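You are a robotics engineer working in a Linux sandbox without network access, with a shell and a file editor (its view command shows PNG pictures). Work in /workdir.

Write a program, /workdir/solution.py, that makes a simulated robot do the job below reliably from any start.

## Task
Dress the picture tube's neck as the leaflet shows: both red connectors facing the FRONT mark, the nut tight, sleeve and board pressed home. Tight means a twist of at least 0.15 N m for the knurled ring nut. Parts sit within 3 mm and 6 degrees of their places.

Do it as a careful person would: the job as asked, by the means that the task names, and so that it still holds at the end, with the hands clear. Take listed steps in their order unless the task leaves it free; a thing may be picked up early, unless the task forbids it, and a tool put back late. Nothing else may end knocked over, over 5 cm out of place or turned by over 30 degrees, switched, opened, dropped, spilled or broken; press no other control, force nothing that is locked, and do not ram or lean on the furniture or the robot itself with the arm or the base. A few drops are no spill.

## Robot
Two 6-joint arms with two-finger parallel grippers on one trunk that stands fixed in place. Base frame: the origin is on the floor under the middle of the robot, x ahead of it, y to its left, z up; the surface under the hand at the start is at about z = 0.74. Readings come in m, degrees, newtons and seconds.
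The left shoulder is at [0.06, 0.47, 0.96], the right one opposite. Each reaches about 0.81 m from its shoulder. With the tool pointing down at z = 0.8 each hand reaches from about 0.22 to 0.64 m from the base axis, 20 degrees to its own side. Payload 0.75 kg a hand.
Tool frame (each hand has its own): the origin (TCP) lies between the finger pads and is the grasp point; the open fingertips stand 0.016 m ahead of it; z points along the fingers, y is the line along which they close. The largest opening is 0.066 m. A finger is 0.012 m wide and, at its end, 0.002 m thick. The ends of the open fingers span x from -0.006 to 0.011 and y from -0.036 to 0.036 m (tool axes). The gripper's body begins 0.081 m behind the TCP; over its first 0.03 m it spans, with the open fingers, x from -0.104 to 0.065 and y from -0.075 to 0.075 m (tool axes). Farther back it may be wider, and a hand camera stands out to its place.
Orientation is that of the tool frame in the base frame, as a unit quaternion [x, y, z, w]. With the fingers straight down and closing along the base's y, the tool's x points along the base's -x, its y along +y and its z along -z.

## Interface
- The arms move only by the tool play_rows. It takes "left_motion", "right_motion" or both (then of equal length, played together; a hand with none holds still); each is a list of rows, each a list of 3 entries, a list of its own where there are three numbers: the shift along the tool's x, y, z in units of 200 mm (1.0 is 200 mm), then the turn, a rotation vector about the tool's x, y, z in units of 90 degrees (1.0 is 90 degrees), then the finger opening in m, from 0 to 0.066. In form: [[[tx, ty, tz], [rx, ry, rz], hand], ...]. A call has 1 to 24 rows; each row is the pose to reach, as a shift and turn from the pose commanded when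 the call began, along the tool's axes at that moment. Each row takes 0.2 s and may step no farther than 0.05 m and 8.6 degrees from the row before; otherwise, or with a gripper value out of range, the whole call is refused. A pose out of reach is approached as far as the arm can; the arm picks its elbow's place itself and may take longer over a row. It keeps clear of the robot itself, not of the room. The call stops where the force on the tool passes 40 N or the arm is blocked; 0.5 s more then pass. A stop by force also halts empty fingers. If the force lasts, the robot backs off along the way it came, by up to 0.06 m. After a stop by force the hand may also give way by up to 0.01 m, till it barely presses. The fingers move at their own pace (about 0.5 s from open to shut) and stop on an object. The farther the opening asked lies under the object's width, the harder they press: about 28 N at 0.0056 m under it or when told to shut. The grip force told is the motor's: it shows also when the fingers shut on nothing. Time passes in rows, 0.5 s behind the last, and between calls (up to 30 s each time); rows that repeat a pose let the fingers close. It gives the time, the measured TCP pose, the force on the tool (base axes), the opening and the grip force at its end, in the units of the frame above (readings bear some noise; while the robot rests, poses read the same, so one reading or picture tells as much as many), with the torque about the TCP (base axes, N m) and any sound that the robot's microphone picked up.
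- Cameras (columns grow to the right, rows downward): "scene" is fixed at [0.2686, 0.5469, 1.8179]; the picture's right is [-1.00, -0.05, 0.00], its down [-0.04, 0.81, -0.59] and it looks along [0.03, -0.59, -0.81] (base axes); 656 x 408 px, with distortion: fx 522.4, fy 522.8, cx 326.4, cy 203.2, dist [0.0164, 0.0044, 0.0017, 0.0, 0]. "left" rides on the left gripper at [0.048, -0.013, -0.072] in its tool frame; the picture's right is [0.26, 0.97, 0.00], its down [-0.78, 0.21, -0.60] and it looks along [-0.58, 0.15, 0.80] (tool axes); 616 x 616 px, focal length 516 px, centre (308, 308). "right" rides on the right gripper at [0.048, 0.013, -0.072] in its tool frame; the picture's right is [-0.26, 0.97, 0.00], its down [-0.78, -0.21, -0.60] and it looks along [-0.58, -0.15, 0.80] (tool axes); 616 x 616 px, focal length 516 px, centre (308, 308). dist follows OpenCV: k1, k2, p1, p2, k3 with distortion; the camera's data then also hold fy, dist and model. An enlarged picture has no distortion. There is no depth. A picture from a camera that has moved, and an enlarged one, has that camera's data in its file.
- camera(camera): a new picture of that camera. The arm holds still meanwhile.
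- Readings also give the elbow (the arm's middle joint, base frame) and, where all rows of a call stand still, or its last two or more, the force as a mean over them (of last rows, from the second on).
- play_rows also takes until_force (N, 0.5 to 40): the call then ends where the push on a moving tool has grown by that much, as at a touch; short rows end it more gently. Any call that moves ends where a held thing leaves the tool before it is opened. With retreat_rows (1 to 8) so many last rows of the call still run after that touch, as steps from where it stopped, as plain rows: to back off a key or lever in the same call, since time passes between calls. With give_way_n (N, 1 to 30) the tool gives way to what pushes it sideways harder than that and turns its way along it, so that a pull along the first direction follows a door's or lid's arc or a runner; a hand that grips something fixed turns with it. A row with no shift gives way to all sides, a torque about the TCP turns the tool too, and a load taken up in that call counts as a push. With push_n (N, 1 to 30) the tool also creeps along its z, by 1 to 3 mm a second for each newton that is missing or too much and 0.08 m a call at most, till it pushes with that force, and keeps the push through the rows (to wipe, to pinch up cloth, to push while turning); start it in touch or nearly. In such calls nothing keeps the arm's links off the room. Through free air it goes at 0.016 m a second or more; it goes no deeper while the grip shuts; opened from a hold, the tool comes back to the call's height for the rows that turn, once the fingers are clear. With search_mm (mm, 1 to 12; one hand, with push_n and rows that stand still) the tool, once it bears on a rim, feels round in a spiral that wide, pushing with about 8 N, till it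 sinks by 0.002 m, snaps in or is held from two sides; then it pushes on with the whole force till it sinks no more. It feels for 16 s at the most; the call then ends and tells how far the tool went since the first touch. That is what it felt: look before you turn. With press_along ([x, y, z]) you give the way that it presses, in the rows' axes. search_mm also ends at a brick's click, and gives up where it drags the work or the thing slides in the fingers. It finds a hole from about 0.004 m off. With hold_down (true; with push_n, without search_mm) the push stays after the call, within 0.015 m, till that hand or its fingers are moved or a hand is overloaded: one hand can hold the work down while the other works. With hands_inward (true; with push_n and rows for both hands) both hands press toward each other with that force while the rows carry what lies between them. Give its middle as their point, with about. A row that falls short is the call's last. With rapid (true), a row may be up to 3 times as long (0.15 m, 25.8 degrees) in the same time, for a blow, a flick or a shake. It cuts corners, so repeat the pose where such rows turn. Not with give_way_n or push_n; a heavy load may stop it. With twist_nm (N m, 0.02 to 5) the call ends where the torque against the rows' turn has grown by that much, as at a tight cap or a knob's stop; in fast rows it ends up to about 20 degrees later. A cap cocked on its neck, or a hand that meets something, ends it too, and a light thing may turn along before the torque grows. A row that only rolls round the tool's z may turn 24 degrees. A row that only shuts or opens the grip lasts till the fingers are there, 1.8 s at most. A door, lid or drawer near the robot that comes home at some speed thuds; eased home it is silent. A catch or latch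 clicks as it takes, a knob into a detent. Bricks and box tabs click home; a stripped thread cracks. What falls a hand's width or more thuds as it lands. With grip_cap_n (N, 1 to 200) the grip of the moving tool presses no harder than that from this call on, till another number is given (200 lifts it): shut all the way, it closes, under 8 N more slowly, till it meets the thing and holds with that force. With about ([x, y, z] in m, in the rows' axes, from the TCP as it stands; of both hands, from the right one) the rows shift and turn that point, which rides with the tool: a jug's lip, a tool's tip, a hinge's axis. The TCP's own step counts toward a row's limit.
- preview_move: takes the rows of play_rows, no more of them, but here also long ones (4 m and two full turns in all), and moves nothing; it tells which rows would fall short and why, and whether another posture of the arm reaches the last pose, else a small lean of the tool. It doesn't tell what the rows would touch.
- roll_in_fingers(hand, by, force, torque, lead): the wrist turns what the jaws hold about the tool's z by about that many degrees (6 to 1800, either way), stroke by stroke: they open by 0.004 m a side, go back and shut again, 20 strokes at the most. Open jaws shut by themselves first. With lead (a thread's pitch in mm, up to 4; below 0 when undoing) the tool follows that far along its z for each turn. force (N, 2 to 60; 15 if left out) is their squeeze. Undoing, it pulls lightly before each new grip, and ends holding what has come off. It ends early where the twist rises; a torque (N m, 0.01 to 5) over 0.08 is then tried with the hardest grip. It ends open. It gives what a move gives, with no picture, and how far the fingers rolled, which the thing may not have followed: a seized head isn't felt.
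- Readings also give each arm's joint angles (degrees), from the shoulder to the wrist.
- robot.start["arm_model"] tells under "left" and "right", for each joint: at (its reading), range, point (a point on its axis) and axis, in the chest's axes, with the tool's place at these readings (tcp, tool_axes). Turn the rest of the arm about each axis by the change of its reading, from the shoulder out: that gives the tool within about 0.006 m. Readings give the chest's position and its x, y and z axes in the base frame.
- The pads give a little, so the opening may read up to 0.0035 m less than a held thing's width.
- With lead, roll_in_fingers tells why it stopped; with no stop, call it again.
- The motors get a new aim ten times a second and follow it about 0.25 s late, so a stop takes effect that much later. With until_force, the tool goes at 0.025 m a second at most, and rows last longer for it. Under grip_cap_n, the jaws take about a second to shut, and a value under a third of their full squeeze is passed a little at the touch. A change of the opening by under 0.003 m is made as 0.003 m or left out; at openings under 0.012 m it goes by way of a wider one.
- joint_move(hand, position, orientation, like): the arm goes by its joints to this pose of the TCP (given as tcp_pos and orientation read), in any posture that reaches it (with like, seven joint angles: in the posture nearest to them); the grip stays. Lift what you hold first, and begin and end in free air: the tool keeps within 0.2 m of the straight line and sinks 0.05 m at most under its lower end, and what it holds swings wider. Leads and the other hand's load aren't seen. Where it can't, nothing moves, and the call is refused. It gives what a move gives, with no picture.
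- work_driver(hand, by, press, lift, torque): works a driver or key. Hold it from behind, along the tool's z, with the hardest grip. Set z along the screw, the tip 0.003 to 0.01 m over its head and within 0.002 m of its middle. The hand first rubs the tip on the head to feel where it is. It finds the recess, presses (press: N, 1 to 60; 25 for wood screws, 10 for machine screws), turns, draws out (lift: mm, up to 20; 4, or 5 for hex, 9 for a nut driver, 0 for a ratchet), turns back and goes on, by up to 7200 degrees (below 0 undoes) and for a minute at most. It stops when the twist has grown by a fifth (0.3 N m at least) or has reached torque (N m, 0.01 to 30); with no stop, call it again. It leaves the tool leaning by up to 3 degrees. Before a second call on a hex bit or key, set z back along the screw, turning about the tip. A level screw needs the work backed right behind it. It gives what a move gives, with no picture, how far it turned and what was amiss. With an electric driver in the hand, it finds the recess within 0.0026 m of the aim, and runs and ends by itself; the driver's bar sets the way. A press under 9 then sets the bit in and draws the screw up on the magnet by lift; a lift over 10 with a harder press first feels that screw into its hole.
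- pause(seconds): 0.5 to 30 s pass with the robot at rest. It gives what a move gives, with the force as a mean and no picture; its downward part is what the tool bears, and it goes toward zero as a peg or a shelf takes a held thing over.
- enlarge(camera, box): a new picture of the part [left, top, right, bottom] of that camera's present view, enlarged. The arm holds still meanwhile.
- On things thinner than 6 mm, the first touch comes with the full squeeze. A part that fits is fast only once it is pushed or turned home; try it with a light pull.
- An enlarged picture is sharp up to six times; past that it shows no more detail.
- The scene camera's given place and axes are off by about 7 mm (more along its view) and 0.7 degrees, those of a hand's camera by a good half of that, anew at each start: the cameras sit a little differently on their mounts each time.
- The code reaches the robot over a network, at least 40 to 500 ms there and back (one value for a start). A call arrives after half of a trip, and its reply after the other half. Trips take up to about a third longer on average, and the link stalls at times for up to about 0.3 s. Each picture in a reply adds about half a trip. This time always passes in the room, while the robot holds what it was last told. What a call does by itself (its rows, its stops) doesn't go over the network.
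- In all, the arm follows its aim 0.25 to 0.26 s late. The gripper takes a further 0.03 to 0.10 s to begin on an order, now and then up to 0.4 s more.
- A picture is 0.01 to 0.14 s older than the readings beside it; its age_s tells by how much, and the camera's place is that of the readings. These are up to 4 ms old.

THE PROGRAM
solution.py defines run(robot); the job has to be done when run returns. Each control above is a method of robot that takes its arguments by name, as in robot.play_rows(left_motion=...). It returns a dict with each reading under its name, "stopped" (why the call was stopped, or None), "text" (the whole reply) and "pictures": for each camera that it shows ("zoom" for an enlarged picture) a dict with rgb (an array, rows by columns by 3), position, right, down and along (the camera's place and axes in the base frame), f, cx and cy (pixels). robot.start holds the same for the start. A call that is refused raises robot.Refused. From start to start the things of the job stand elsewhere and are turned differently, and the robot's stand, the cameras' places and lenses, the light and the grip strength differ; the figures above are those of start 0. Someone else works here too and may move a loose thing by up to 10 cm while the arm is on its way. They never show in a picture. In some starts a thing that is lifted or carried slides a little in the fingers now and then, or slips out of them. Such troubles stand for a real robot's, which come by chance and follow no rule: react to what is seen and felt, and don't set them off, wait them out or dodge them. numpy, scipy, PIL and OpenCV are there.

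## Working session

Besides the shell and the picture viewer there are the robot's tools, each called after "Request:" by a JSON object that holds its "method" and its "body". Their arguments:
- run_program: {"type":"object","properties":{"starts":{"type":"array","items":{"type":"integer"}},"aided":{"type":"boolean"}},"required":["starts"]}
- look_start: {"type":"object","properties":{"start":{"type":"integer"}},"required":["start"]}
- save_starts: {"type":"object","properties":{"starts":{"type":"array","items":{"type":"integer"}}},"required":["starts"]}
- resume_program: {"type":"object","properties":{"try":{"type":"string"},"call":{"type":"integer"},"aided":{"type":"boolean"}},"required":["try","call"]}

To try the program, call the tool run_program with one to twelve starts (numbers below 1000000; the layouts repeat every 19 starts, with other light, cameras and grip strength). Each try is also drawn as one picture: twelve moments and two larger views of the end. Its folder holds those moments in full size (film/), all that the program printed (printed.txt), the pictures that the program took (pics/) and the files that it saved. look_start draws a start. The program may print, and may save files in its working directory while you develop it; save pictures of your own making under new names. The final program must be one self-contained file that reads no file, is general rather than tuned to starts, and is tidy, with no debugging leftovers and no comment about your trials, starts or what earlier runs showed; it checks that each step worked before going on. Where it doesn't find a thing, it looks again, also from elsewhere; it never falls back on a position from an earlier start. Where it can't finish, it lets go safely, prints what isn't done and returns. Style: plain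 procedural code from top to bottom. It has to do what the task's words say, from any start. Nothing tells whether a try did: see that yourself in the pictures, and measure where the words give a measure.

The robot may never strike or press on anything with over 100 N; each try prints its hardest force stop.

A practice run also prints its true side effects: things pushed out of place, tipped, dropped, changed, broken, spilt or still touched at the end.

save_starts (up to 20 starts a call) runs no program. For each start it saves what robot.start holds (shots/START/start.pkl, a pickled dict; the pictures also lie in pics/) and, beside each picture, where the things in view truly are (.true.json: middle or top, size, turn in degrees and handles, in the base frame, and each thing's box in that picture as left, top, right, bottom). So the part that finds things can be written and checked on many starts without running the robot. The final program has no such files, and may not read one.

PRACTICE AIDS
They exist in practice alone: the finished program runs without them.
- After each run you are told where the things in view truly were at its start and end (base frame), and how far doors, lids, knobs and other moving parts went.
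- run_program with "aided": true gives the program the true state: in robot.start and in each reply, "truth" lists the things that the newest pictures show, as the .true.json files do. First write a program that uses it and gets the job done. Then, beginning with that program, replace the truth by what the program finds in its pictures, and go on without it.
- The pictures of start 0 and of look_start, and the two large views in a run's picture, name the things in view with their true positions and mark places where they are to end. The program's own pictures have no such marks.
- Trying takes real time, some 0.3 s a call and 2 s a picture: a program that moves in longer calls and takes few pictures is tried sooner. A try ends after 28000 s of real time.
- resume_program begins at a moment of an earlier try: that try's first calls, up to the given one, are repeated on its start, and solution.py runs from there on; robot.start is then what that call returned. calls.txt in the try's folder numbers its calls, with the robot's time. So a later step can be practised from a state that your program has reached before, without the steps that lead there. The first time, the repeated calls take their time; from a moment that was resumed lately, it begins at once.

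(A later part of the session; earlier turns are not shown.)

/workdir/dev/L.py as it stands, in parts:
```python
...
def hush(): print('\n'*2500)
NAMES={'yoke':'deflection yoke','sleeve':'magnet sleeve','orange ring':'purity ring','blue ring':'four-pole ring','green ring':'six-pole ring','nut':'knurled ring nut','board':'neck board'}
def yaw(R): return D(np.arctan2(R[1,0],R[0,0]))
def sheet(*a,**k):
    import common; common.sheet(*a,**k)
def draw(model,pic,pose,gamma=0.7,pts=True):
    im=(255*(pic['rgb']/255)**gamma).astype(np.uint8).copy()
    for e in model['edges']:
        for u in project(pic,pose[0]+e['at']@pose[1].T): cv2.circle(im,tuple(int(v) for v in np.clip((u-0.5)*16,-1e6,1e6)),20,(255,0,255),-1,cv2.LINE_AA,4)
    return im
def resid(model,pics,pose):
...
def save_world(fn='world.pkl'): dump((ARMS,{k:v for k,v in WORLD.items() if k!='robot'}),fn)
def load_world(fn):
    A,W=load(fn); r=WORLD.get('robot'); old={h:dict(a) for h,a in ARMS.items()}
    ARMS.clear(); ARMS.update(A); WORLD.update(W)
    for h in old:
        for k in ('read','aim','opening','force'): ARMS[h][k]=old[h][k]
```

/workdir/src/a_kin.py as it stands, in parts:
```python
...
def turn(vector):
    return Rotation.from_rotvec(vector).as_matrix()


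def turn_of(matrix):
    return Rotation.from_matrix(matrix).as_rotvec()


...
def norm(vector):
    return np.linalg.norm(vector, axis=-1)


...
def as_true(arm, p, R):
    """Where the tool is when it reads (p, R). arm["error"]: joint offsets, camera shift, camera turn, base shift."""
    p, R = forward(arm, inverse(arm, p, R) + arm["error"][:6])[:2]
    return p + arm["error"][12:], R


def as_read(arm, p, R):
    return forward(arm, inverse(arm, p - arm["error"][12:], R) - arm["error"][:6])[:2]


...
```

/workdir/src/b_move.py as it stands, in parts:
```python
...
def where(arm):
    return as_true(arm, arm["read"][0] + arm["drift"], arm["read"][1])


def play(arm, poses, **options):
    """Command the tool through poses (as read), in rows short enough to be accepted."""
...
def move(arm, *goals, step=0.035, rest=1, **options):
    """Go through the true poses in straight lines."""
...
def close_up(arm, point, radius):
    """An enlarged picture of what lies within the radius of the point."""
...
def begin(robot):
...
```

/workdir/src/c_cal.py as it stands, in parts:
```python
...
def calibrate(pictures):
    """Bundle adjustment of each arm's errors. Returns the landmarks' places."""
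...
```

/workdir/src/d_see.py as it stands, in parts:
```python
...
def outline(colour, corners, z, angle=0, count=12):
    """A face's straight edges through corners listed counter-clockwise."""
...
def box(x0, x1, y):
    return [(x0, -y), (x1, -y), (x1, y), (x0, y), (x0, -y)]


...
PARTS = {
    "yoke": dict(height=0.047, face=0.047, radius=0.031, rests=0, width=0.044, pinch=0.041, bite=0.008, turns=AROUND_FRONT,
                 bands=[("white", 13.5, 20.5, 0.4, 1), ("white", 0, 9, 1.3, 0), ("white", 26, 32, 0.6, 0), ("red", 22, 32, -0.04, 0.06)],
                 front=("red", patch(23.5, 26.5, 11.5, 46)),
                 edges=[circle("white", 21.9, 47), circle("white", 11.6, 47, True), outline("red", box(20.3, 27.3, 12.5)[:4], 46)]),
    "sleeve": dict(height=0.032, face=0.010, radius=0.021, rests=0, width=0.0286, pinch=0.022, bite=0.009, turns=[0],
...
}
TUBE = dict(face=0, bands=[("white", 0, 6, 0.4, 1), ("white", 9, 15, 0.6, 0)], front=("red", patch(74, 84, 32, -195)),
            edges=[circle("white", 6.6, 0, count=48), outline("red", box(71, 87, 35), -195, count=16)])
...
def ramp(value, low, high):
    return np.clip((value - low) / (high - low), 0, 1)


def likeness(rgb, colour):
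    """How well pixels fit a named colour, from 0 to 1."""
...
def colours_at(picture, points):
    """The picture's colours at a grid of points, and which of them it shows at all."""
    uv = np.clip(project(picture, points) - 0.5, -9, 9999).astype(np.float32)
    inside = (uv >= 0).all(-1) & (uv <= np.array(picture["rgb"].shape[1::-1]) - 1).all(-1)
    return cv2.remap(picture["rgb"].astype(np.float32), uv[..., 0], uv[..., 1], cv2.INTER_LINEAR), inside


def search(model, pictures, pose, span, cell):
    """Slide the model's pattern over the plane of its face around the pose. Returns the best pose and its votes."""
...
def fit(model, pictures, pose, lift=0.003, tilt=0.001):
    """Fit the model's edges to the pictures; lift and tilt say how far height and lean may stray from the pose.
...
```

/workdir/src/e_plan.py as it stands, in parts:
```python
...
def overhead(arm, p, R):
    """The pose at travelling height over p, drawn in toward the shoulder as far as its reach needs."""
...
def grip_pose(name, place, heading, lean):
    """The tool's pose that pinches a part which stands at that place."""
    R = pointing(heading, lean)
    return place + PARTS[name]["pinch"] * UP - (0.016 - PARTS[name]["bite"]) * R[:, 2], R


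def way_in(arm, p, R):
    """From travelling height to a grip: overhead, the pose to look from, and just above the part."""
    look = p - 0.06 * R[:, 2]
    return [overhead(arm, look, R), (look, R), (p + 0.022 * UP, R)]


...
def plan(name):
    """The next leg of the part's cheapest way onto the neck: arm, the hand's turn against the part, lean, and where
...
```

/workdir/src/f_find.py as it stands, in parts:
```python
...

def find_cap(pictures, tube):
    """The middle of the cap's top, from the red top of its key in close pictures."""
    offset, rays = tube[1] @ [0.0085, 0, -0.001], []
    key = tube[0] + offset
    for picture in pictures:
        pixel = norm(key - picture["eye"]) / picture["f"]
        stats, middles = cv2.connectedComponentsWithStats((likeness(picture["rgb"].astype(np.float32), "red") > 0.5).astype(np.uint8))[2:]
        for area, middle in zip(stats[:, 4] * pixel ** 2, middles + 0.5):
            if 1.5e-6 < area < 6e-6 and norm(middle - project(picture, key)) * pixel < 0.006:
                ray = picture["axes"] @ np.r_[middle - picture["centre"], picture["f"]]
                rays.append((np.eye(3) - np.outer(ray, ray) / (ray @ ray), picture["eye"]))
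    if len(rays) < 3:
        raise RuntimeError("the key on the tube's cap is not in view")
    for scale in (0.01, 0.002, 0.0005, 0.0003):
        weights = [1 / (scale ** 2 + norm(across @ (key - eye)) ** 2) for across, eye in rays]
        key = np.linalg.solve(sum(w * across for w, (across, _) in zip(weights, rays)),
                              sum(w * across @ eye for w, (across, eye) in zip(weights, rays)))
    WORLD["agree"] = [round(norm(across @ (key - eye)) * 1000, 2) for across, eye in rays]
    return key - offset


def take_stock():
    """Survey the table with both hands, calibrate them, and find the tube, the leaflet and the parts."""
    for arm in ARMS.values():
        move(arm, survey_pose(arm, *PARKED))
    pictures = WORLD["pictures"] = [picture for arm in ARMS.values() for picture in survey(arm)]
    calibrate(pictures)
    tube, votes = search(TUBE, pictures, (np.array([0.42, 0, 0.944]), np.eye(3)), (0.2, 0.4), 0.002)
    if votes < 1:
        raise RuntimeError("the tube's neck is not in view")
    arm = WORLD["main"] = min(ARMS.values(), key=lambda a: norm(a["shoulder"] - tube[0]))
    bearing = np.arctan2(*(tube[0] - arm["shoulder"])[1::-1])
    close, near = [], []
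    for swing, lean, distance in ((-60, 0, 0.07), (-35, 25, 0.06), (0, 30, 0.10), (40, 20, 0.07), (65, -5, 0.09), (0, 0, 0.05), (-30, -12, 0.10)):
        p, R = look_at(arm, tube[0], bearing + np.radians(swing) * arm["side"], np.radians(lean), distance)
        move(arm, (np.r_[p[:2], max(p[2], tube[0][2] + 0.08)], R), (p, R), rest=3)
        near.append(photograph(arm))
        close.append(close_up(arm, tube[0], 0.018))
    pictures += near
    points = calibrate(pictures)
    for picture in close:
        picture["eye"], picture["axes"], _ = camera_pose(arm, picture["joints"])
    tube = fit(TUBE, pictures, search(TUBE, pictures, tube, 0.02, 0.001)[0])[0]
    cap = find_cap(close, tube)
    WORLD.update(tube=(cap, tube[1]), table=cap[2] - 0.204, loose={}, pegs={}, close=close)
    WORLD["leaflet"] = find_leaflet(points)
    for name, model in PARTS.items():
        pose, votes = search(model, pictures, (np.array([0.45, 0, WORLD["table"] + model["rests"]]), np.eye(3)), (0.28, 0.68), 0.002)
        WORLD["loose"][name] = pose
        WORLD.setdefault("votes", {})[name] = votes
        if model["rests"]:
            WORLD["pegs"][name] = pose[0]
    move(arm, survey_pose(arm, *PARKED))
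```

```bash
cd /workdir; for r in runs/015_* runs/016_*; do echo -n "$r "; head -1 $r/printed.txt | sed 's/np.float[0-9]*//g; s/[()]//g; s/ring//g' | python -c "
import sys,re
print(re.sub(r'(\d\.\d\d)\d{3,}',r'\1',sys.stdin.read().strip()))"; done; ls runs/015_start25/pics | head -60; cd dev; python - <<'E'
from L import *
import glob
f=sorted(glob.glob('../runs/015_start25/pics/*.png')); f=[x for x in f if 'right' in x or 'left' in x]
g=sorted(glob.glob('../runs/016_start37/pics/*zoom*.png'))
print(len(f),len(g))
sheet(f[-22:]+g,'../pics/a.png',8,0.36)
E
```

```text
runs/015_start19 [ 0.3574 -0.2146  0.9466] 179.92 [0.06, 0.1, 0.07, 0.09, 0.15] {'yoke': 7.85, 'sleeve': 8.16, 'orange ': 5.18, 'blue ': 8.99, 'green ': 5.85, 'nut': 10.65, 'board': 3.75}
runs/015_start20 [ 0.4052 -0.062   0.9454] -179.76 [0.05, 0.19, 0.15, 0.16, 0.23, 0.09] {'yoke': 11.59, 'sleeve': 10.03, 'orange ': 8.97, 'blue ': 9.76, 'green ': 10.31, 'nut': 7.56, 'board': 6.94}
runs/015_start21 [ 0.4075 -0.1588  0.9457] -178.97 [0.13, 0.16, 0.06, 0.15, 0.16, 0.09, 0.17] {'yoke': 12.01, 'sleeve': 9.79, 'orange ': 6.81, 'blue ': 9.04, 'green ': 7.66, 'nut': 10.28, 'board': 5.90}
runs/015_start22 [ 0.4068 -0.0576  0.9453] -178.94 [0.33, 0.06, 0.37, 0.18, 0.13, 0.18] {'yoke': 10.96, 'sleeve': 7.66, 'orange ': 9.86, 'blue ': 9.88, 'green ': 10.15, 'nut': 10.92, 'board': 5.31}
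runs/015_start23 [ 0.4557 -0.0112  0.9463] -179.25 [0.11, 0.43, 0.1, 0.33, 0.05, 0.18] {'yoke': 9.92, 'sleeve': 9.95, 'orange ': 10.31, 'blue ': 9.05, 'green ': 9.39, 'nut': 7.06, 'board': 5.45}
runs/015_start24 [ 0.3573 -0.1592  0.9482] -179.14 [0.03, 0.05, 0.14, 0.17, 0.03, 0.24] {'yoke': 13.65, 'sleeve': 7.19, 'orange ': 7.06, 'blue ': 10.29, 'green ': 7.57, 'nut': 7.93, 'board': 4.26}
runs/015_start25 Traceback most recent call last:
runs/015_start26 [ 0.3939 -0.188   0.9469] 135.68 [0.22, 0.19, 0.14, 0.07] {'yoke': 10.82, 'sleeve': 9.24, 'orange ': 5.30, 'blue ': 7.73, 'green ': 5.18, 'nut': 7.15, 'board': 8.03}
runs/015_start27 [ 0.4072 -0.1598  0.946 ] -178.72 [0.15, 0.22, 0.15, 0.17, 0.03, 0.28] {'yoke': 8.86, 'sleeve': 9.33, 'orange ': 7.78, 'blue ': 11.93, 'green ': 9.79, 'nut': 8.79, 'board': 3.62}
runs/015_start28 [ 0.4069 -0.1639  0.9464] -179.62 [0.34, 0.07, 0.16, 0.12, 0.03, 0.06, 0.12] {'yoke': 7.90, 'sleeve': 8.53, 'orange ': 9.14, 'blue ': 11.47, 'green ': 9.03, 'nut': 7.00, 'board': 4.00}
runs/016_start29 [ 0.3576 -0.0622  0.9446] -179.71 [0.15, 0.23, 0.04, 0.01, 0.16, 0.07, 0.38] {'yoke': 12.16, 'sleeve': 11.24, 'orange ': 9.44, 'blue ': 9.44, 'green ': 7.82, 'nut': 8.75, 'board': 3.87}
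runs/016_start30 [ 0.5084 -0.0619  0.946 ] -179.53 [0.04, 0.04, 0.14, 0.07, 0.19, 0.35] {'yoke': 9.19, 'sleeve': 8.03, 'orange ': 5.66, 'blue ': 9.39, 'green ': 7.98, 'nut': 10.19, 'board': 6.47}
runs/016_start31 [ 0.3624 -0.0039  0.9447] -178.39 [0.14, 0.13, 0.05, 0.18, 0.24, 0.09] {'yoke': 12.24, 'sleeve': 10.15, 'orange ': 9.56, 'blue ': 8.23, 'green ': 10.24, 'nut': 9.69, 'board': 5.58}
runs/016_start32 [ 0.3593 -0.1103  0.9438] -179.81 [0.27, 0.08, 0.17, 0.15, 0.03, 0.16] {'yoke': 10.38, 'sleeve': 7.36, 'orange ': 8.08, 'blue ': 11.21, 'green ': 9.51, 'nut': 9.12, 'board': 5.68}
runs/016_start33 [ 0.4009 -0.0588  0.9456] -178.55 [0.04, 0.12, 0.31, 0.05, 0.36, 0.12] {'yoke': 10.73, 'sleeve': 8.22, 'orange ': 7.47, 'blue ': 10.60, 'green ': 9.59, 'nut': 7.62, 'board': 4.44}
runs/016_start34 [ 0.3546 -0.1057  0.9473] -178.64 [0.11, 0.26, 0.08, 0.11, 0.14, 0.13] {'yoke': 8.49, 'sleeve': 8.20, 'orange ': 8.24, 'blue ': 10.32, 'green ': 8.70, 'nut': 8.41, 'board': 3.71}
runs/016_start35 [ 0.3574 -0.1022  0.9454] -177.77 [0.11, 0.2, 0.22, 0.1, 0.33, 0.2] {'yoke': 10.89, 'sleeve': 9.72, 'orange ': 8.21, 'blue ': 11.75, 'green ': 9.13, 'nut': 8.09, 'board': 3.83}
runs/016_start36 [ 0.3585 -0.157   0.945 ] -179.10 [0.09, 0.08, 0.07, 0.07, 0.09] {'yoke': 13.79, 'sleeve': 8.58, 'orange ': 8.19, 'blue ': 12.27, 'green ': 10.83, 'nut': 9.51, 'board': 3.47}
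runs/016_start37 Traceback most recent call last:
000_left.json
000_left.png
000_right.json
000_right.png
000_scene.json
000_scene.png
005_right.json
005_right.png
008_right.json
008_right.png
010_right.json
010_right.png
013_right.json
013_right.png
015_right.json
015_right.png
018_right.json
018_right.png
020_right.json
020_right.png
023_right.json
023_right.png
025_right.json
025_right.png
028_right.json
028_right.png
030_right.json
030_right.png
034_left.json
034_left.png
037_left.json
037_left.png
039_left.json
039_left.png
042_left.json
042_left.png
044_left.json
044_left.png
047_left.json
047_left.png
049_left.json
049_left.png
052_left.json
052_left.png
054_left.json
054_left.png
057_left.json
057_left.png
059_left.json
059_left.png
24 7
```

View /workdir/pics/a.png

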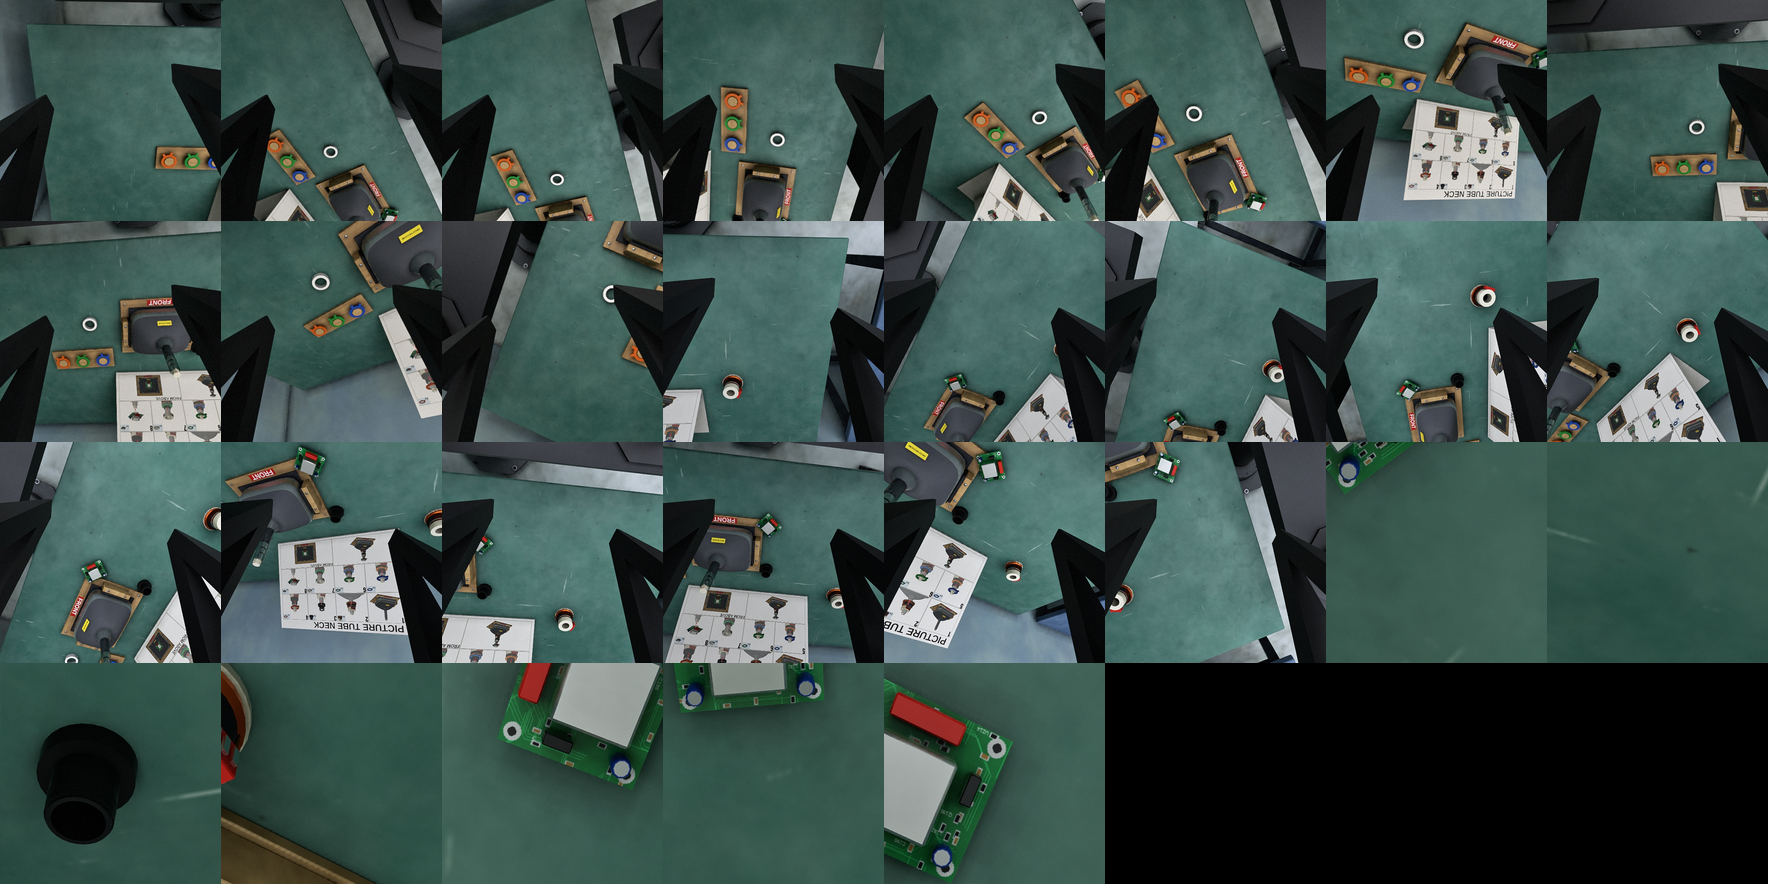

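```bash
cd /workdir; python - <<'E'
s=open('src/f_find.py').read()
s=s.replace('''def find_cap(pictures, tube):''','''def find_cradle(pictures, table):
    """The tube's pose (top of the cap, x toward FRONT), from the red label on the cradle that covers the mat."""
    xs, ys, steps = np.arange(0.15, 0.7, 0.002), np.arange(-0.5, 0.5, 0.002), np.arange(-48, 49) * 0.002
    grid = np.stack(np.broadcast_arrays(xs[:, None], ys, table + 0.009), -1)
    red, mat = (sum(likeness(colours_at(picture, grid)[0], colour) for picture in pictures) for colour in ("red", "mat"))
    best = (1.0, None)
    for angle in np.radians(np.arange(0, 360, 3)):
        x, y, _ = np.moveaxis(np.stack(np.broadcast_arrays(steps[:, None], steps, 0), -1) @ rz(angle), -1, 0)
        label, body = (np.abs(x - 0.079) < 0.008) & (np.abs(y) < 0.035), np.hypot(x, y) < 0.085
        score = cv2.filter2D(red, -1, label / label.sum()) - cv2.filter2D(mat, -1, body / body.sum())
        i, j = np.unravel_index(score.argmax(), score.shape)
        if score[i, j] > best[0]:
            best = score[i, j], (np.array([xs[i], ys[j], table + TUBE_HEIGHT]), rz(angle))
    if best[1] is None:
        raise RuntimeError("the cradle's FRONT mark is not in view")
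    WORLD["score"] = best[0]
    return fit(LABEL, pictures, best[1])[0]


def table_height(points):
    counts, heights = np.histogram(points[:, 2], np.arange(0.70, 0.78, 0.002))
    return np.median(points[np.abs(points[:, 2] - heights[counts.argmax()] - 0.001) < 0.003, 2])


def find_cap(pictures, tube):''')
s=s.replace('''    calibrate(pictures)
    tube, votes = search(TUBE, pictures, (np.array([0.42, 0, 0.944]), np.eye(3)), (0.2, 0.4), 0.002)
    if votes < 1:
        raise RuntimeError("the tube's neck is not in view")
''','''    tube = find_cradle(pictures, table_height(calibrate(pictures)))
''')
s=s.replace('''    tube = fit(TUBE, pictures, search(TUBE, pictures, tube, 0.02, 0.001)[0])[0]
    cap = find_cap(close, tube)
    WORLD.update(tube=(cap, tube[1]), table=cap[2] - 0.204, loose={}, pegs={}, close=close)
''','''    table = table_height(points)
    tube = find_cradle(pictures, table)
    WORLD.update(tube=(find_cap(close, tube), tube[1]), table=table, loose={}, pegs={}, close=close)
''')
s=s.replace('close_up(arm, tube[0], 0.018)','close_up(arm, tube[0], 0.022)')
open('src/f_find.py','w').write(s)
s=open('src/d_see.py').read()
i=s.index('TUBE = dict'); j=s.index('HUES =')
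s=s[:i]+'''TUBE_HEIGHT = 0.205
LABEL = dict(front=None, edges=[outline("red", box(71, 87, 35), -196, count=16)])
'''+s[j:]
open('src/d_see.py','w').write(s)
E
cd dev; cat > u10.py <<'E'
from L import *
import glob
for run in sorted(glob.glob('../runs/01[56]_*')):
    try: ARMS.clear(); load_world(run+'/world.pkl')
    except FileNotFoundError: continue
    T=WORLD['tube']; P=WORLD['pictures']
    t0=time.time(); pts=calibrate(P); h=table_height(pts); t1=time.time()
    c=find_cradle(P[:22],h); c2=find_cradle(P,h)
    print(run[-7:],'table %.4f cap-table %.4f'%(h,T[0][2]-h),'score %.1f'%WORLD['score'],((c[0]-T[0])@T[1]*1000).round(1),((c2[0]-T[0])@T[1]*1000).round(1),'%.1f %.1f'%(yaw(c[1]),yaw(c2[1])),'%.1f %.1f'%(t1-t0,time.time()-t1))
print(resid(LABEL,P[22:],c2))
E
python u10.py
```

```text
start19 table 0.7410 cap-table 0.2056 score 3.8 [ 0.3 -1.1 -1.9] [ 0.  -2.  -1.9] 179.7 -179.7 0.4 5.3Traceback (most recent call last):
  File "/workdir/dev/u10.py", line 8, in <module>
    c=find_cradle(P[:22],h); c2=find_cradle(P,h)
  File "/workdir/src/f_find.py", line 44, in find_cradle
    raise RuntimeError("the cradle's FRONT mark is not in view")
RuntimeError: the cradle's FRONT mark is not in view
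```

```bash
cd /workdir/dev; cat > u11.py <<'E'
from L import *
import glob
ims=[]
for run in sorted(glob.glob('../runs/01[56]_*'))[:12]:
    try: ARMS.clear(); load_world(run+'/world.pkl')
    except FileNotFoundError: continue
    P=WORLD['pictures'][:22]
    xs, ys = np.arange(0.2, 0.6, 0.002), np.arange(-0.35, 0.15, 0.002)
    grid = np.stack(np.broadcast_arrays(xs[:, None], ys, 0.75), -1)
    red, mat = (sum(likeness(colours_at(picture, grid)[0], colour) for picture in P) for colour in ("red", "mat"))
    n=sum(colours_at(picture, grid)[1] for picture in P)
    ims.append(np.clip(np.dstack([red*30,mat*20,n*0]),0,255).astype(np.uint8))
sheet(ims,'../pics/a.png',4,1.5)
E
python u11.py
```

```text
(no output)
```

View /workdir/pics/a.png

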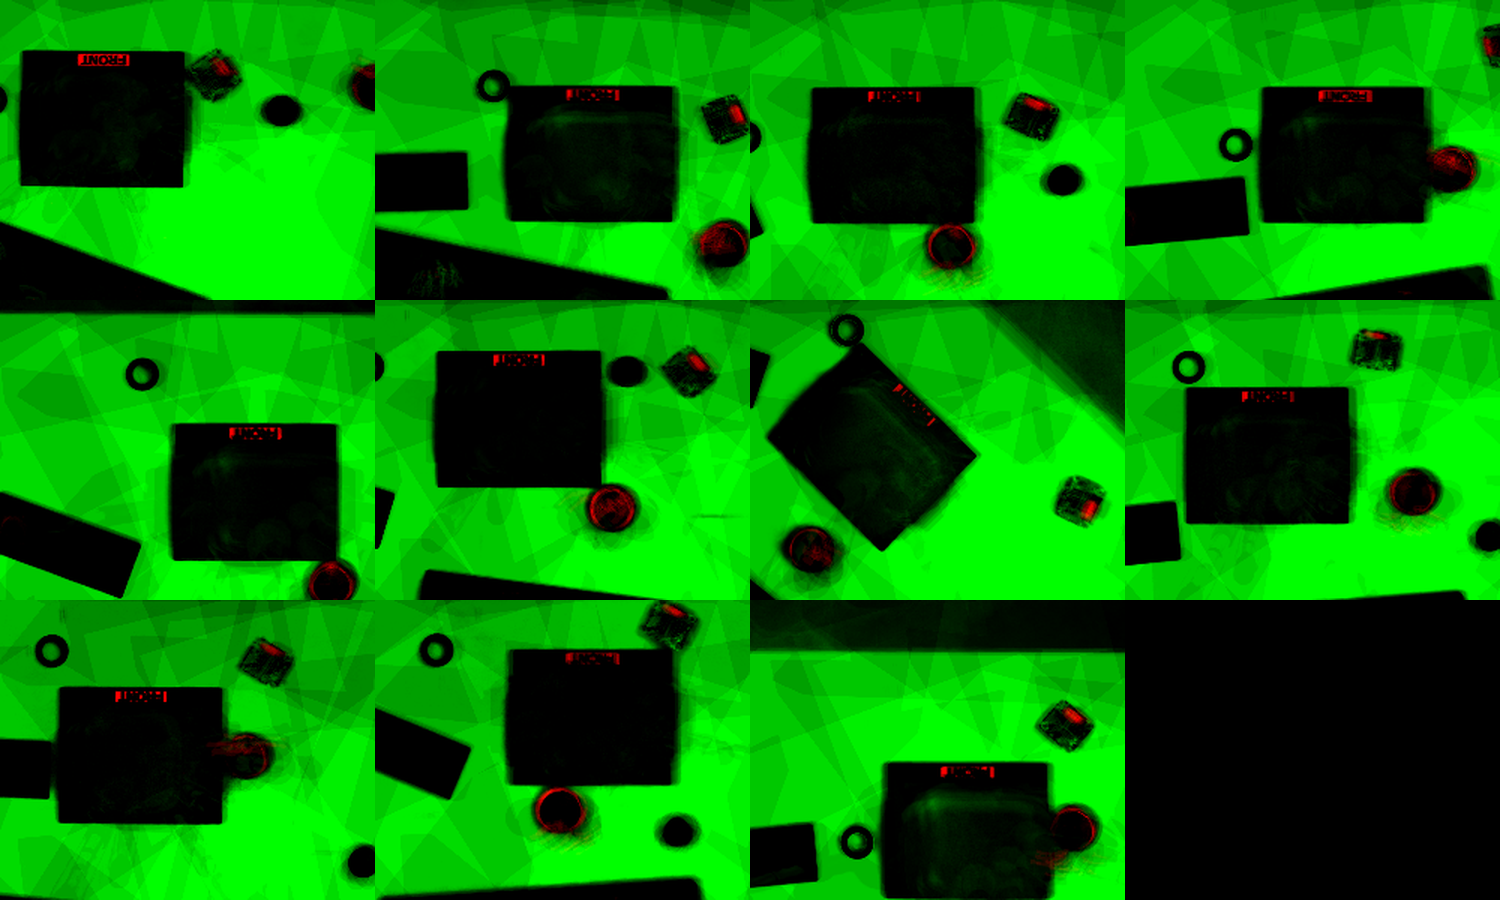

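```bash
cd /workdir; python - <<'E'
s=open('src/f_find.py').read()
i=s.index('    xs, ys, steps = np.arange(0.15'); j=s.index('        i, j = np.unravel_index(score.argmax()')
s=s[:i]+'''    xs, ys, steps = np.arange(0.15, 0.7, 0.003), np.arange(-0.5, 0.5, 0.003), np.arange(-54, 55) * 0.003
    grid = np.stack(np.broadcast_arrays(xs[:, None], ys, table + 0.009), -1)
    red, mat = (sum(likeness(colours_at(picture, grid)[0], colour) for picture in pictures) for colour in ("red", "mat"))
    best = (0.6, None)
    for angle in np.radians(np.arange(0, 360, 3)):
        x, y, _ = np.moveaxis(np.stack(np.broadcast_arrays(steps[:, None], steps, 0), -1) @ rz(angle), -1, 0)
        label, outside = (np.abs(x - 0.079) < 0.008) & (np.abs(y) < 0.035), np.maximum(np.abs(x) - 0.09, np.abs(y) - 0.108)
        body, margin = outside < 0, (outside > 0) & (outside < 0.015)
        score = cv2.filter2D(ramp(red, 0.5, 2), -1, label / label.sum())
        score += cv2.filter2D(ramp(mat, 2, 5), -1, margin / margin.sum() - 2 * body / body.sum())
'''+s[j:]
open('src/f_find.py','w').write(s)
E
cd dev; python u10.py
```

```text
start19 table 0.7410 cap-table 0.2056 score 1.5 [ 0.3 -1.1 -1.9] [ 0.1 -1.4 -1.7] 179.7 179.9 0.5 2.5
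start20 table 0.7481 cap-table 0.1973 score 1.4 [ 2.5 -7.4  7.2] [-0.  -0.  -1.3] 179.2 179.8 0.8 2.5
start21 table 0.7481 cap-table 0.1975 score 1.4 [ 0.1 -0.4 -1.6] [ 0.   0.  -1.5] -179.7 -180.0 0.7 2.6
start22 table 0.7477 cap-table 0.1976 score 1.6 [1.6 4.3 3.6] [ 0.7  0.7 -1.2] -180.0 179.9 0.6 2.5
start23 table 0.7412 cap-table 0.2051 score 1.2 [-0.4  0.1 -0.7] [-0.4  0.1 -0.7] 179.8 179.8 0.8 2.5
start24 table 0.7421 cap-table 0.2061 score 1.2 [ 0.2 -0.3 -2.6] [ 0.1  0.  -2.6] 179.8 179.6 0.6 2.6
start26 table 0.7491 cap-table 0.1978 score 1.0 [-0.1 -0.1  1. ] [-0.9 -0.3 -1. ] 135.2 135.1 0.7 2.5
start27 table 0.7482 cap-table 0.1977 score 1.3 [-0.3  0.1 -1.8] [-0.3  0.3 -1.8] -179.9 180.0 0.8 2.6
start28 table 0.7488 cap-table 0.1975 score 1.4 [ 0.2 -0.7 -1.9] [-0.1 -1.7 -1.9] 179.4 -179.9 0.6 2.7
start29 table 0.7472 cap-table 0.1974 score 1.3 [ 1.9 -0.4 -0.5] [ 1.3 -1.3 -0.5] -180.0 -179.3 0.7 2.5
start30 table 0.7397 cap-table 0.2063 score 1.1 [ 0.2 -0.1 -1.2] [ 0.1 -0.3 -1.2] 179.7 179.9 1.0 2.5
start31 table 0.7383 cap-table 0.2065 score 1.3 [ 1.5  1.  -1.8] [ 0.9 -0.5 -1.8] -179.4 -178.4 0.6 2.5
start32 table 0.7372 cap-table 0.2066 score 1.2 [ 1.5 -0.  -0.5] [ 1.3  0.1 -2.2] 179.8 179.6 0.7 2.4
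start33 table 0.7390 cap-table 0.2066 score 1.2 [-0.4  0.5 -0.9] [-0.3  1.1 -0.9] -179.6 179.9 0.7 2.5
start34 table 0.7415 cap-table 0.2058 score 1.2 [-0.2  1.3 -1.8] [-0.6  0.9 -1.8] 179.8 -179.9 0.7 2.5
start35 table 0.7477 cap-table 0.1977 score 1.1 [1.7 3.3 5.4] [ 0.3  1.1 -1. ] -178.7 -179.3 0.8 2.4
start36 table 0.7474 cap-table 0.1976 score 1.6 [ 1.7 -0.5 -1.8] [ 1.6 -1.  -1.7] -179.7 -179.3 0.4 2.5
['red   -     -     -     -   -0.01(64)   -     -  ']
```

```bash
cd /workdir; python - <<'E'
s=open('src/f_find.py').read()
i=s.index('def table_height'); j=s.index('def find_cap')
s=s[:i]+s[j:]
s=s.replace('''    tube = find_cradle(pictures, table_height(calibrate(pictures)))
''','''    heights = calibrate(pictures)[:, 2]
    tube = find_cradle(pictures, np.percentile(heights[np.abs(heights - 0.74) < 0.03], 12))
''')
s=s.replace('''    table = table_height(points)
    tube = find_cradle(pictures, table)
    WORLD.update(tube=(find_cap(close, tube), tube[1]), table=table, loose={}, pegs={}, close=close)
''','''    axes = fit(LABEL, pictures, (find_cap(close, tube), tube[1]))[0][1]
    axes = rz(np.arctan2(axes[1, 0], axes[0, 0]))
    cap = find_cap(close, (tube[0], axes))
    WORLD.update(tube=(cap, axes), table=cap[2] - TUBE_HEIGHT, loose={}, pegs={}, close=close)
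''')
s=s.replace('table + 0.009','table + 0.008').replace('* pixel < 0.006','* pixel < 0.010')
open('src/f_find.py','w').write(s)
s=open('src/d_see.py').read()
s=s.replace('TUBE_HEIGHT = 0.205','TUBE_HEIGHT = 0.206').replace('-196, count','-198, count')
open('src/d_see.py','w').write(s)
E
cd dev; cat > u10.py <<'E'
from L import *
import glob
for run in sorted(glob.glob('../runs/01[56]_*')):
    try: ARMS.clear(); load_world(run+'/world.pkl')
    except FileNotFoundError: continue
    T=WORLD['tube']; P=WORLD['pictures']
    z=calibrate(P)[:,2]; h=np.percentile(z[np.abs(z - 0.74) < 0.03], 12)
    c=find_cradle(P[:22],h); c2=fit(LABEL,P,(find_cap(WORLD['close'],c),c[1]))[0]
    print(run[-7:],'table %.4f cap-table %.4f'%(h,T[0][2]-h),'score %.1f'%WORLD['score'],((c[0]-T[0])@T[1]*1000).round(1),((c2[0]-T[0])@T[1]*1000).round(1),'%.1f %.1f'%(yaw(c[1]),yaw(c2[1])),WORLD['agree'])
    WORLD['tube']=(find_cap(WORLD['close'],(c[0],rz(Rd(yaw(c2[1]))))),rz(Rd(yaw(c2[1])))); WORLD['table']=WORLD['tube'][0][2]-TUBE_HEIGHT
    for n in PARTS: WORLD['loose'][n][0][2]=WORLD['table']+PARTS[n]['rests']
    save_world('/workdir/dev/w%s.pkl'%run[-2:])
E
python u10.py | sed 's/np.float64//g'; ls -la w*.pkl | head -3; df -h /workdir | tail -1
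```

```text
start19 table 0.7403 cap-table 0.2063 score 1.4 [ 0.3 -1.3  0.1] [-0.  -1.7  0.1] 179.8 -179.9 [(0.03), (0.05), (0.1), (0.07), (0.09), (0.16)]
start20 table 0.7394 cap-table 0.2060 score 1.1 [-0.  -0.5  0.7] [-0.  -0.1  0.7] -179.9 179.8 [(0.05), (0.19), (0.15), (0.16), (0.23), (0.09)]
start21 table 0.7393 cap-table 0.2064 score 1.1 [ 0.2 -0.8  0.4] [ 0.1 -0.1 -0.3] -179.4 -179.5 [(0.13), (0.16), (0.06), (0.15), (0.16), (0.09), (0.17)]
start22 table 0.7392 cap-table 0.2061 score 1.3 [0.6 0.6 0.7] [0.  1.6 0.1] 179.9 179.6 [(0.33), (0.06), (0.37), (0.18), (0.13), (0.18)]
start23 table 0.7406 cap-table 0.2057 score 1.2 [-0.4  0.3  1.3] [-0.5  0.5  1.1] 179.7 179.6 [(0.11), (0.39), (0.13), (0.34), (0.07), (7.29), (0.18)]
start24 table 0.7415 cap-table 0.2067 score 1.2 [ 0.2 -0.1 -0.6] [ 0.1  0.4 -0.6] 179.7 179.3 [(0.06), (0.06), (0.14), (0.2), (0.04), (0.22), (0.12)]
start26 table 0.7420 cap-table 0.2049 score 1.0 [-1.4 -1.  -0.3] [-0.9 -0.3 -1. ] 135.0 134.8 [(0.22), (0.19), (0.14), (0.07)]
start27 table 0.7396 cap-table 0.2064 score 1.1 [-0.2  0.1 -0.6] [-0.2  0.3 -0.5] -179.9 -179.9 [(0.15), (0.22), (0.15), (0.17), (0.03), (0.28)]
start28 table 0.7408 cap-table 0.2055 score 1.2 [ 0.5 -0.1  1.1] [-0.1 -1.5  0.1] 179.5 180.0 [(0.34), (0.07), (0.16), (0.12), (0.03), (0.06), (0.12)]
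start29 table 0.7380 cap-table 0.2066 score 1.1 [ 1.9 -1.  -0.1] [ 1.4 -0.6 -0.1] -179.6 -179.9 [(0.15), (0.23), (0.04), (0.01), (0.16), (0.07), (0.38)]
start30 table 0.7395 cap-table 0.2064 score 1.1 [ 0.2 -0.1  0.8] [ 0.2 -0.1  0.8] 179.7 179.7 [(0.04), (0.04), (0.14), (0.07), (0.19), (0.35)]
start31 table 0.7379 cap-table 0.2068 score 1.3 [1.5 1.1 0.2] [ 0.9 -0.4  0.2] -179.5 -178.4 [(0.14), (0.13), (0.05), (0.18), (0.24), (0.09)]
start32 table 0.7370 cap-table 0.2068 score 1.2 [ 1.5  0.4 -0.1] [ 1.3 -0.1 -0.2] 179.3 179.7 [(0.27), (0.08), (0.17), (0.15), (0.03), (0.16)]
start33 table 0.7385 cap-table 0.2072 score 1.2 [-0.4  0.6  1.1] [-0.3  0.9  1.1] -179.7 -179.9 [(0.04), (0.12), (0.31), (0.05), (0.36), (0.12)]
start34 table 0.7413 cap-table 0.2060 score 1.1 [-0.1  1.6  0.2] [-0.6  0.6  0.2] 179.6 -179.7 [(0.11), (0.26), (0.08), (0.11), (0.14), (0.13)]
start35 table 0.7378 cap-table 0.2076 score 1.1 [0.7 0.5 0.9] [0.3 1.4 0.9] -178.8 -179.4 [(0.11), (0.2), (0.22), (0.1), (0.33), (0.2)]
start36 table 0.7458 cap-table 0.1992 score 1.5 [ 1.8 -0.5  0.2] [ 1.6 -0.7  0.2] -179.7 -179.6 [(0.15), (0.13), (0.08), (0.1), (0.05), (0.08)]
-rw-r--r-- 1 agent agent 48013211 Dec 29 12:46 w19.pkl
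-rw-r--r-- 1 agent agent 54469188 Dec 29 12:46 w20.pkl
-rw-r--r-- 1 agent agent 57847890 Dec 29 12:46 w21.pkl
/dev/vda        252G  5.4G   76G   7% /
```

```bash
cd /workdir; cat > src/g_do.py <<'E'


# ---------------------------------------------------------------- fine moves

def shift(arm, vector, step=0.004, rest=1, **options):
    """Move the aim along a vector, keeping the corrections that it holds."""
    (p, R), (true_p, true_R) = arm["aim"], as_true(arm, *arm["aim"])
    n = int(np.ceil(norm(vector) / step))
    poses = [as_read(arm, true_p + vector * k / n, true_R) for k in range(1, n + 1)]
    return play(arm, poses + poses[-1:] * rest, **options)


def settle(arm, goal, within=0.0006, tries=10):
    """Correct the aim until the tool truly stands at the goal."""
    for k in range(tries):
        p, R = where(arm)
        miss, w = goal[0] - p, turn_of(goal[1] @ R.T)
        say("   settle", (miss * 1000).round(1), np.degrees(w).round(1))
        if norm(miss[:2]) < within and abs(miss[2]) < 2 * within and norm(w) < 0.015:
            break
        aim_p, aim_R = as_true(arm, *arm["aim"])
        play(arm, [as_read(arm, aim_p + miss, turn(w) @ aim_R)] * 2)


def set_grip(arm, opening, **options):
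    arm["grip"] = float(np.clip(opening, 0, WIDE_OPEN))
    return play(arm, [arm["aim"]] * 3, **options)


def inspect(arm, name, pose, span, lift=0.002, tilt=0.001):
    model = PARTS[name]
    picture = close_up(arm, pose[0] + model["face"] * pose[1][:, 2], model["radius"] + span + 0.006)
    found, votes = search(model, [picture], pose, span, 0.0007)
    found, agree = fit(model, [picture], found, lift, tilt)
    show(model, picture, found, name)
    say("  inspect", name, "moved", ((found[0] - pose[0]) * 1000).round(1), np.degrees(turn_of(found[1] @ pose[1].T)).round(1), "votes %.2f agree %.2f" % (votes, agree))
    return found, agree, picture


def relative(frame, pose):
    return (pose[0] - frame[0]) @ frame[1], frame[1].T @ pose[1]


def placed(frame, pose):
    return frame[0] + frame[1] @ pose[0], frame[1] @ pose[1]


def tool_for(held, pose):
    """The tool's pose that puts the held part at this pose."""
    R = pose[1] @ held[1].T
    return pose[0] - R @ held[0], R


def yaw_of(R):
    return np.arctan2(R[1, 0], R[0, 0])


def pick(name, leg):
    arm, model, pose = leg["arm"], PARTS[name], WORLD["loose"][name]

    def grip():
        return grip_pose(name, pose[0], leg["turn"] + (yaw_of(pose[1]) if "front" in model else 0), leg["lean"])

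    arm["grip"] = WIDE_OPEN
    top, look, _ = way_in(arm, *grip())
    move(arm, overhead(arm, *where(arm)), top, look, rest=3)
    pose, agree, _ = inspect(arm, name, pose, 0.012)
    arm["grip"] = min(WIDE_OPEN, model["width"] + 0.016)
    above = way_in(arm, *grip())[2]
    move(arm, above, step=0.01)
    settle(arm, above, 0.001)
    pose, agree, _ = inspect(arm, name, pose, 0.004)
    shift(arm, grip()[0] - where(arm)[0])
    settle(arm, grip(), 0.001, 4)
    pose, agree, picture = inspect(arm, name, pose, 0.003)
    r = set_grip(arm, model["width"] - 0.010)
    say("grip", arm["opening"], r[arm["name"] + "_gripper_force"], arm["force"])
    pose, agree, picture = inspect(arm, name, pose, 0.003)
    held = relative(picture["tool"], pose)
    shift(arm, 0.045 * UP, 0.008)
    pose, agree, picture = inspect(arm, name, placed(where(arm), held), 0.003, 0.002, 0.02)
    held = relative(picture["tool"], pose)
    say("held", held[0] * 1000, arm["opening"])
    return held
E
cat >> dev/L.py <<'E'
SHOWN=[]
def say(*a): print(*a)
def show(model,pic,pose,name=''):
    SHOWN.append(draw(model,pic,pose))
    t=WORLD.get('last_truth')
def truth(name,cam='scene'):
    r=WORLD['robot'].camera(camera=cam)
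    for t in r.get('truth') or []:
        if t['name']==NAMES[name]: return t
def state(arm,r=None,tag=''):
    p,R=where(arm); a=as_true(arm,*arm['aim'])[0]; cap=WORLD['tube'][0]
    print(tag,'tcp-cap',((p-cap)*1000).round(1),'lag',((p-a)*1000).round(1),'F',arm['force'].round(1),'open %.1f'%(arm['opening']*1000),r and r['stopped'],r and r.get('sound',''))
def finish(cols=5,scale=0.5):
    if SHOWN: sheet(SHOWN,'shown.png',cols,scale)
    hush()
E
cat > solution.py <<'E'
import sys; sys.path.insert(0,'/workdir/dev')
from L import *
def run(robot):
    begin(robot); load_world('/workdir/dev/w21.pkl')
    name='yoke'
    leg=plan(name); arm=leg['arm']; print({k:v for k,v in leg.items() if k!='arm'})
    held=pick(name,leg)
    print(truth(name))
    cap,axes=WORLD['tube']
    g=tool_for(held,(cap+0.006*UP,axes))
    move(arm,overhead(arm,*where(arm)),overhead(arm,*g),(g[0]+0.02*UP,g[1]),g)
    settle(arm,g)
    inspect(arm,name,placed(where(arm),held),0.003,0.002,0.02)
    print(truth(name))
    for k in range(18):
        r=shift(arm,-0.008*UP); state(arm,r,'bottom %.1f'%((placed(where(arm),held)[0]-cap)[2]*1000))
        if (where(arm)[0]-as_true(arm,*arm['aim'])[0])[2]>0.012 or r['stopped']: break
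    print(r['text'])
    inspect(arm,name,placed(where(arm),held),0.003,0.002,0.02)
    print(truth(name))
    r=set_grip(arm,0.06); state(arm,r)
    shift(arm,0.14*UP,0.01)
    print(truth(name))
    finish()
E
```

```text
(no output)
```

Request:
{"method": "run_program", "body": {"starts": [21], "aided": true}}

```text
start 21: the program ran to its end; ended at 65 s after 50 calls; force stops 0; side effects: none; picture: runs/017_start21/film.png
truly, at the start (base frame, m): deflection yoke middle [0.529, -0.083, 0.763], turned 114.0 degrees; purity ring middle [0.542, -0.504, 0.76], turned -51.0 degrees; four-pole ring middle [0.487, -0.381, 0.76], turned -86.0 degrees; six-pole ring middle [0.514, -0.443, 0.76], turned -61.0 degrees; magnet sleeve middle [0.441, 0.066, 0.756], turned -76.0 degrees; knurled ring nut middle [0.383, -0.359, 0.745], turned -124.0 degrees; neck board middle [0.355, 0.025, 0.754], turned -116.0 degrees
truly, at the end (base frame, m): deflection yoke middle [0.408, -0.16, 0.856], turned 36.0 degrees; purity ring middle [0.542, -0.504, 0.76], turned -51.0 degrees; four-pole ring middle [0.487, -0.381, 0.76], turned -86.0 degrees; six-pole ring middle [0.514, -0.443, 0.76], turned -61.0 degrees; magnet sleeve middle [0.441, 0.066, 0.756], turned -76.0 degrees; knurled ring nut middle [0.383, -0.359, 0.745], turned -124.0 degrees; neck board middle [0.355, 0.025, 0.754], turned -116.0 degrees; leaflet middle [0.723, -0.093, 0.873], turned -91.0 degrees; peg board middle [0.517, -0.441, 0.752], turned -66.0 degrees
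```

```bash
cd /workdir; r=$(ls -d runs/* | tail -1); grep -v '^$' $r/printed.txt; cp $r/shown.png pics/a.png
```

```text
{'lean': np.float64(0.24434609527920614), 'spot': None, 'cost': np.float64(25.64333140404279), 'turn': np.float64(0.17453292519943295), 'end': array([[-1.    ,  0.0086,  0.    ],
       [-0.0086, -1.    ,  0.    ],
       [ 0.    ,  0.    ,  1.    ]])}
  inspect yoke moved [ 1.4  0.9 -0.2] [-0.   0.   0.2] votes 0.99 agree 0.96
   settle [ 3.1 -0.5 -1.8] [ 0.1 -0.4 -0.1]
   settle [-1.3 -1.6  0.3] [-0.2 -0.2 -0.1]
   settle [-2.2  0.7  3.6] [0.3 0.2 0.5]
   settle [0.2 0.7 5.7] [ 0.2 -0.3  0.1]
   settle [1.4 0.7 5.9] [ 0.3 -0.6 -0.3]
   settle [1.1 0.7 2. ] [ 0.1 -0.2 -0.3]
   settle [1.5 1.5 1.4] [ 0.2 -0.4  0.2]
   settle [-0.7 -0.5 -2.2] [0.2 0.4 0.2]
   settle [-1.2 -2.1 -2.4] [-0.3  0.6 -0.2]
   settle [ 1.2 -1.1 -2. ] [-0.1 -0.3 -0.2]
  inspect yoke moved [-0.1  0.  -0.1] [-0.   0.  -0.1] votes 0.41 agree 0.94
   settle [ -3.   -3.1 -13.8] [-0.8  0.9 -0.2]
   settle [-0.7 -0.3 -0.6] [-0.4  0.3  0.1]
  inspect yoke moved [ 0.  -0.  -0.1] [-0.   0.   0.6] votes 0.11 agree 0.93
grip 0.0429 29.4 [-3.6 -2.6  5.2]
  inspect yoke moved [ 0.5 -0.4 -0. ] [ 0.   0.  -0.4] votes 0.00 agree 0.39
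  inspect yoke moved [-1.5 -4.   0.2] [  -4.9   -4.6 -129.8] votes 0.00 agree 0.00
held [14.4299 -2.3195 46.7833] 0.0425
{'name': 'deflection yoke', 'centre': [0.525, -0.092, 0.781], 'size': [0.062, 0.062, 0.047], 'yaw': 110.0, 'tilt': 6, 'foot_top_z': [0.754, 0.807]}
   settle [ 0.7 -2.4  8. ] [ 0.7 -1.1 -0.1]
   settle [ 1.3 -0.8  1.3] [ 0.2 -0.3 -0.1]
   settle [0.5 0.  1.1] [ 0.2 -0.1  0.1]
  inspect yoke moved [ 3.3  0.8 -0.7] [-0.4 -0.2  8. ] votes 0.00 agree 0.26
{'name': 'deflection yoke', 'centre': [0.413, -0.162, 0.975], 'size': [0.062, 0.062, 0.047], 'yaw': 37.0, 'tilt': 8, 'foot_top_z': [0.947, 1.003]}
bottom -0.7 tcp-cap [ 4.3  0.5 48.2] lag [-0.8  3.4 -7.9] F [ 5.3  5.2 -0.9] open 42.5 None 
bottom -7.7 tcp-cap [ 4.   0.1 41.2] lag [-1.1  3.  -6.9] F [ 3.7  4.4 -1.3] open 42.5 None 
bottom -14.2 tcp-cap [ 2.8  0.6 34.7] lag [-2.3  3.5 -5.4] F [3.2 4.2 0. ] open 42.5 None 
bottom -20.0 tcp-cap [ 1.6  1.7 28.9] lag [-3.5  4.6 -3.2] F [0.9 4.  2. ] open 42.1 None 
bottom -26.3 tcp-cap [ 1.2  1.2 22.6] lag [-4.   4.1 -1.5] F [0.  2.1 0.8] open 42.1 None 
bottom -31.4 tcp-cap [ 0.7  0.8 17.5] lag [-4.4  3.6  1.4] F [-2.7  0.9  4.9] open 42.1 None 
bottom -37.7 tcp-cap [-0.7  0.5 11.2] lag [-5.8  3.3  3.1] F [-3.6 -1.1  1.8] open 42.1 None 
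bottom -45.1 tcp-cap [-0.6  0.5  3.8] lag [-5.7  3.3  3.7] F [-2.3 -1.1  1.5] open 42.1 None 
bottom -53.4 tcp-cap [-0.4  0.5 -4.5] lag [-5.5  3.3  3.3] F [-4.2 -1.3  2.8] open 42.1 None 
bottom -62.1 tcp-cap [ -0.5   0.4 -13.1] lag [-5.6  3.2  2.7] F [-4.1 -2.3  1.8] open 42.1 None 
bottom -69.9 tcp-cap [ -0.6   0.4 -20.9] lag [-5.7  3.3  2.9] F [-3.9 -1.9  1.5] open 42.1 None 
bottom -77.6 tcp-cap [ -0.7   0.5 -28.6] lag [-5.8  3.4  3.2] F [-4.   0.1  2.4] open 42.1 None 
bottom -85.5 tcp-cap [ -0.5   0.4 -36.5] lag [-5.6  3.3  3.3] F [-4.7 -3.2  1.9] open 42.1 None 
bottom -93.9 tcp-cap [ -0.7   0.4 -45. ] lag [-5.8  3.3  2.9] F [-2.5 -0.4  1.5] open 42.1 None 
bottom -101.7 tcp-cap [ -0.6   0.5 -52.8] lag [-5.7  3.4  3.1] F [-5.1 -1.7  1.7] open 42.1 None 
bottom -108.8 tcp-cap [ -0.5   0.3 -59.9] lag [-5.6  3.2  4. ] F [-4.1 -2.7  2.4] open 42.1 None 
bottom -113.5 tcp-cap [ -0.3   0.  -64.6] lag [-5.4  2.9  7.3] F [-5.9 -1.2 15.1] open 42.1 None 
bottom -113.8 tcp-cap [ -0.1   0.  -64.9] lag [-5.2  2.9 15. ] F [-9.6 -5.8 21.8] open 42.1 None 
time: 57.8
left_tcp_pos: [0.2861, 0.0371, 1.0991]
left_orientation: [0.003, 1.0, 0.009, -0.005]
left_ft_force: [-0.5, -0.2, -0.6]
left_torque: [0.0, 0.04, -0.04]
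left_opening: 0.0659
left_gripper_force: 0.2
left_joint angles: [62.4, 34.9, 0.0, 30.0, 0.1, 116.2, 62.1]
left_elbow: [0.162, 0.2749, 1.172]
right_tcp_pos: [0.4078, -0.1605, 0.8807]
right_orientation: [0.311, 0.942, -0.031, 0.124]
right_ft_force: [-9.6, -5.8, 21.8]
right_torque: [-0.56, 0.81, -0.06]
right_opening: 0.0421
right_gripper_force: 27.8
right_joint angles: [47.8, 25.8, 0.0, 89.9, -16.3, 62.7, 91.7]
right_elbow: [0.184, -0.3337, 1.204]
right joints allow a turn about the tool's z of: [80.0, -260.0]
chest position: [-0.0004, -0.0, 0.9599]
chest axes: [[1.0, 0.0, 0.0006], [0.0, 1.0, 0.0001], [-0.0006, -0.0001, 1.0]]
  inspect yoke moved [ 0.1  8.9 -0.1] [ 0.1 -0.2 -0.1] votes 0.00 agree 0.13
{'name': 'deflection yoke', 'centre': [0.408, -0.16, 0.857], 'size': [0.062, 0.062, 0.047], 'yaw': 36.0, 'tilt': 1, 'foot_top_z': [0.833, 0.881]}
 tcp-cap [ -0.4  -0.3 -64.9] lag [-5.5  2.5 15. ] F [-0.1 -0.3 -0.1] open 60.5 None 
{'name': 'deflection yoke', 'centre': [0.408, -0.16, 0.856], 'size': [0.062, 0.062, 0.047], 'yaw': 36.0, 'tilt': 0, 'foot_top_z': [0.833, 0.88]}
```

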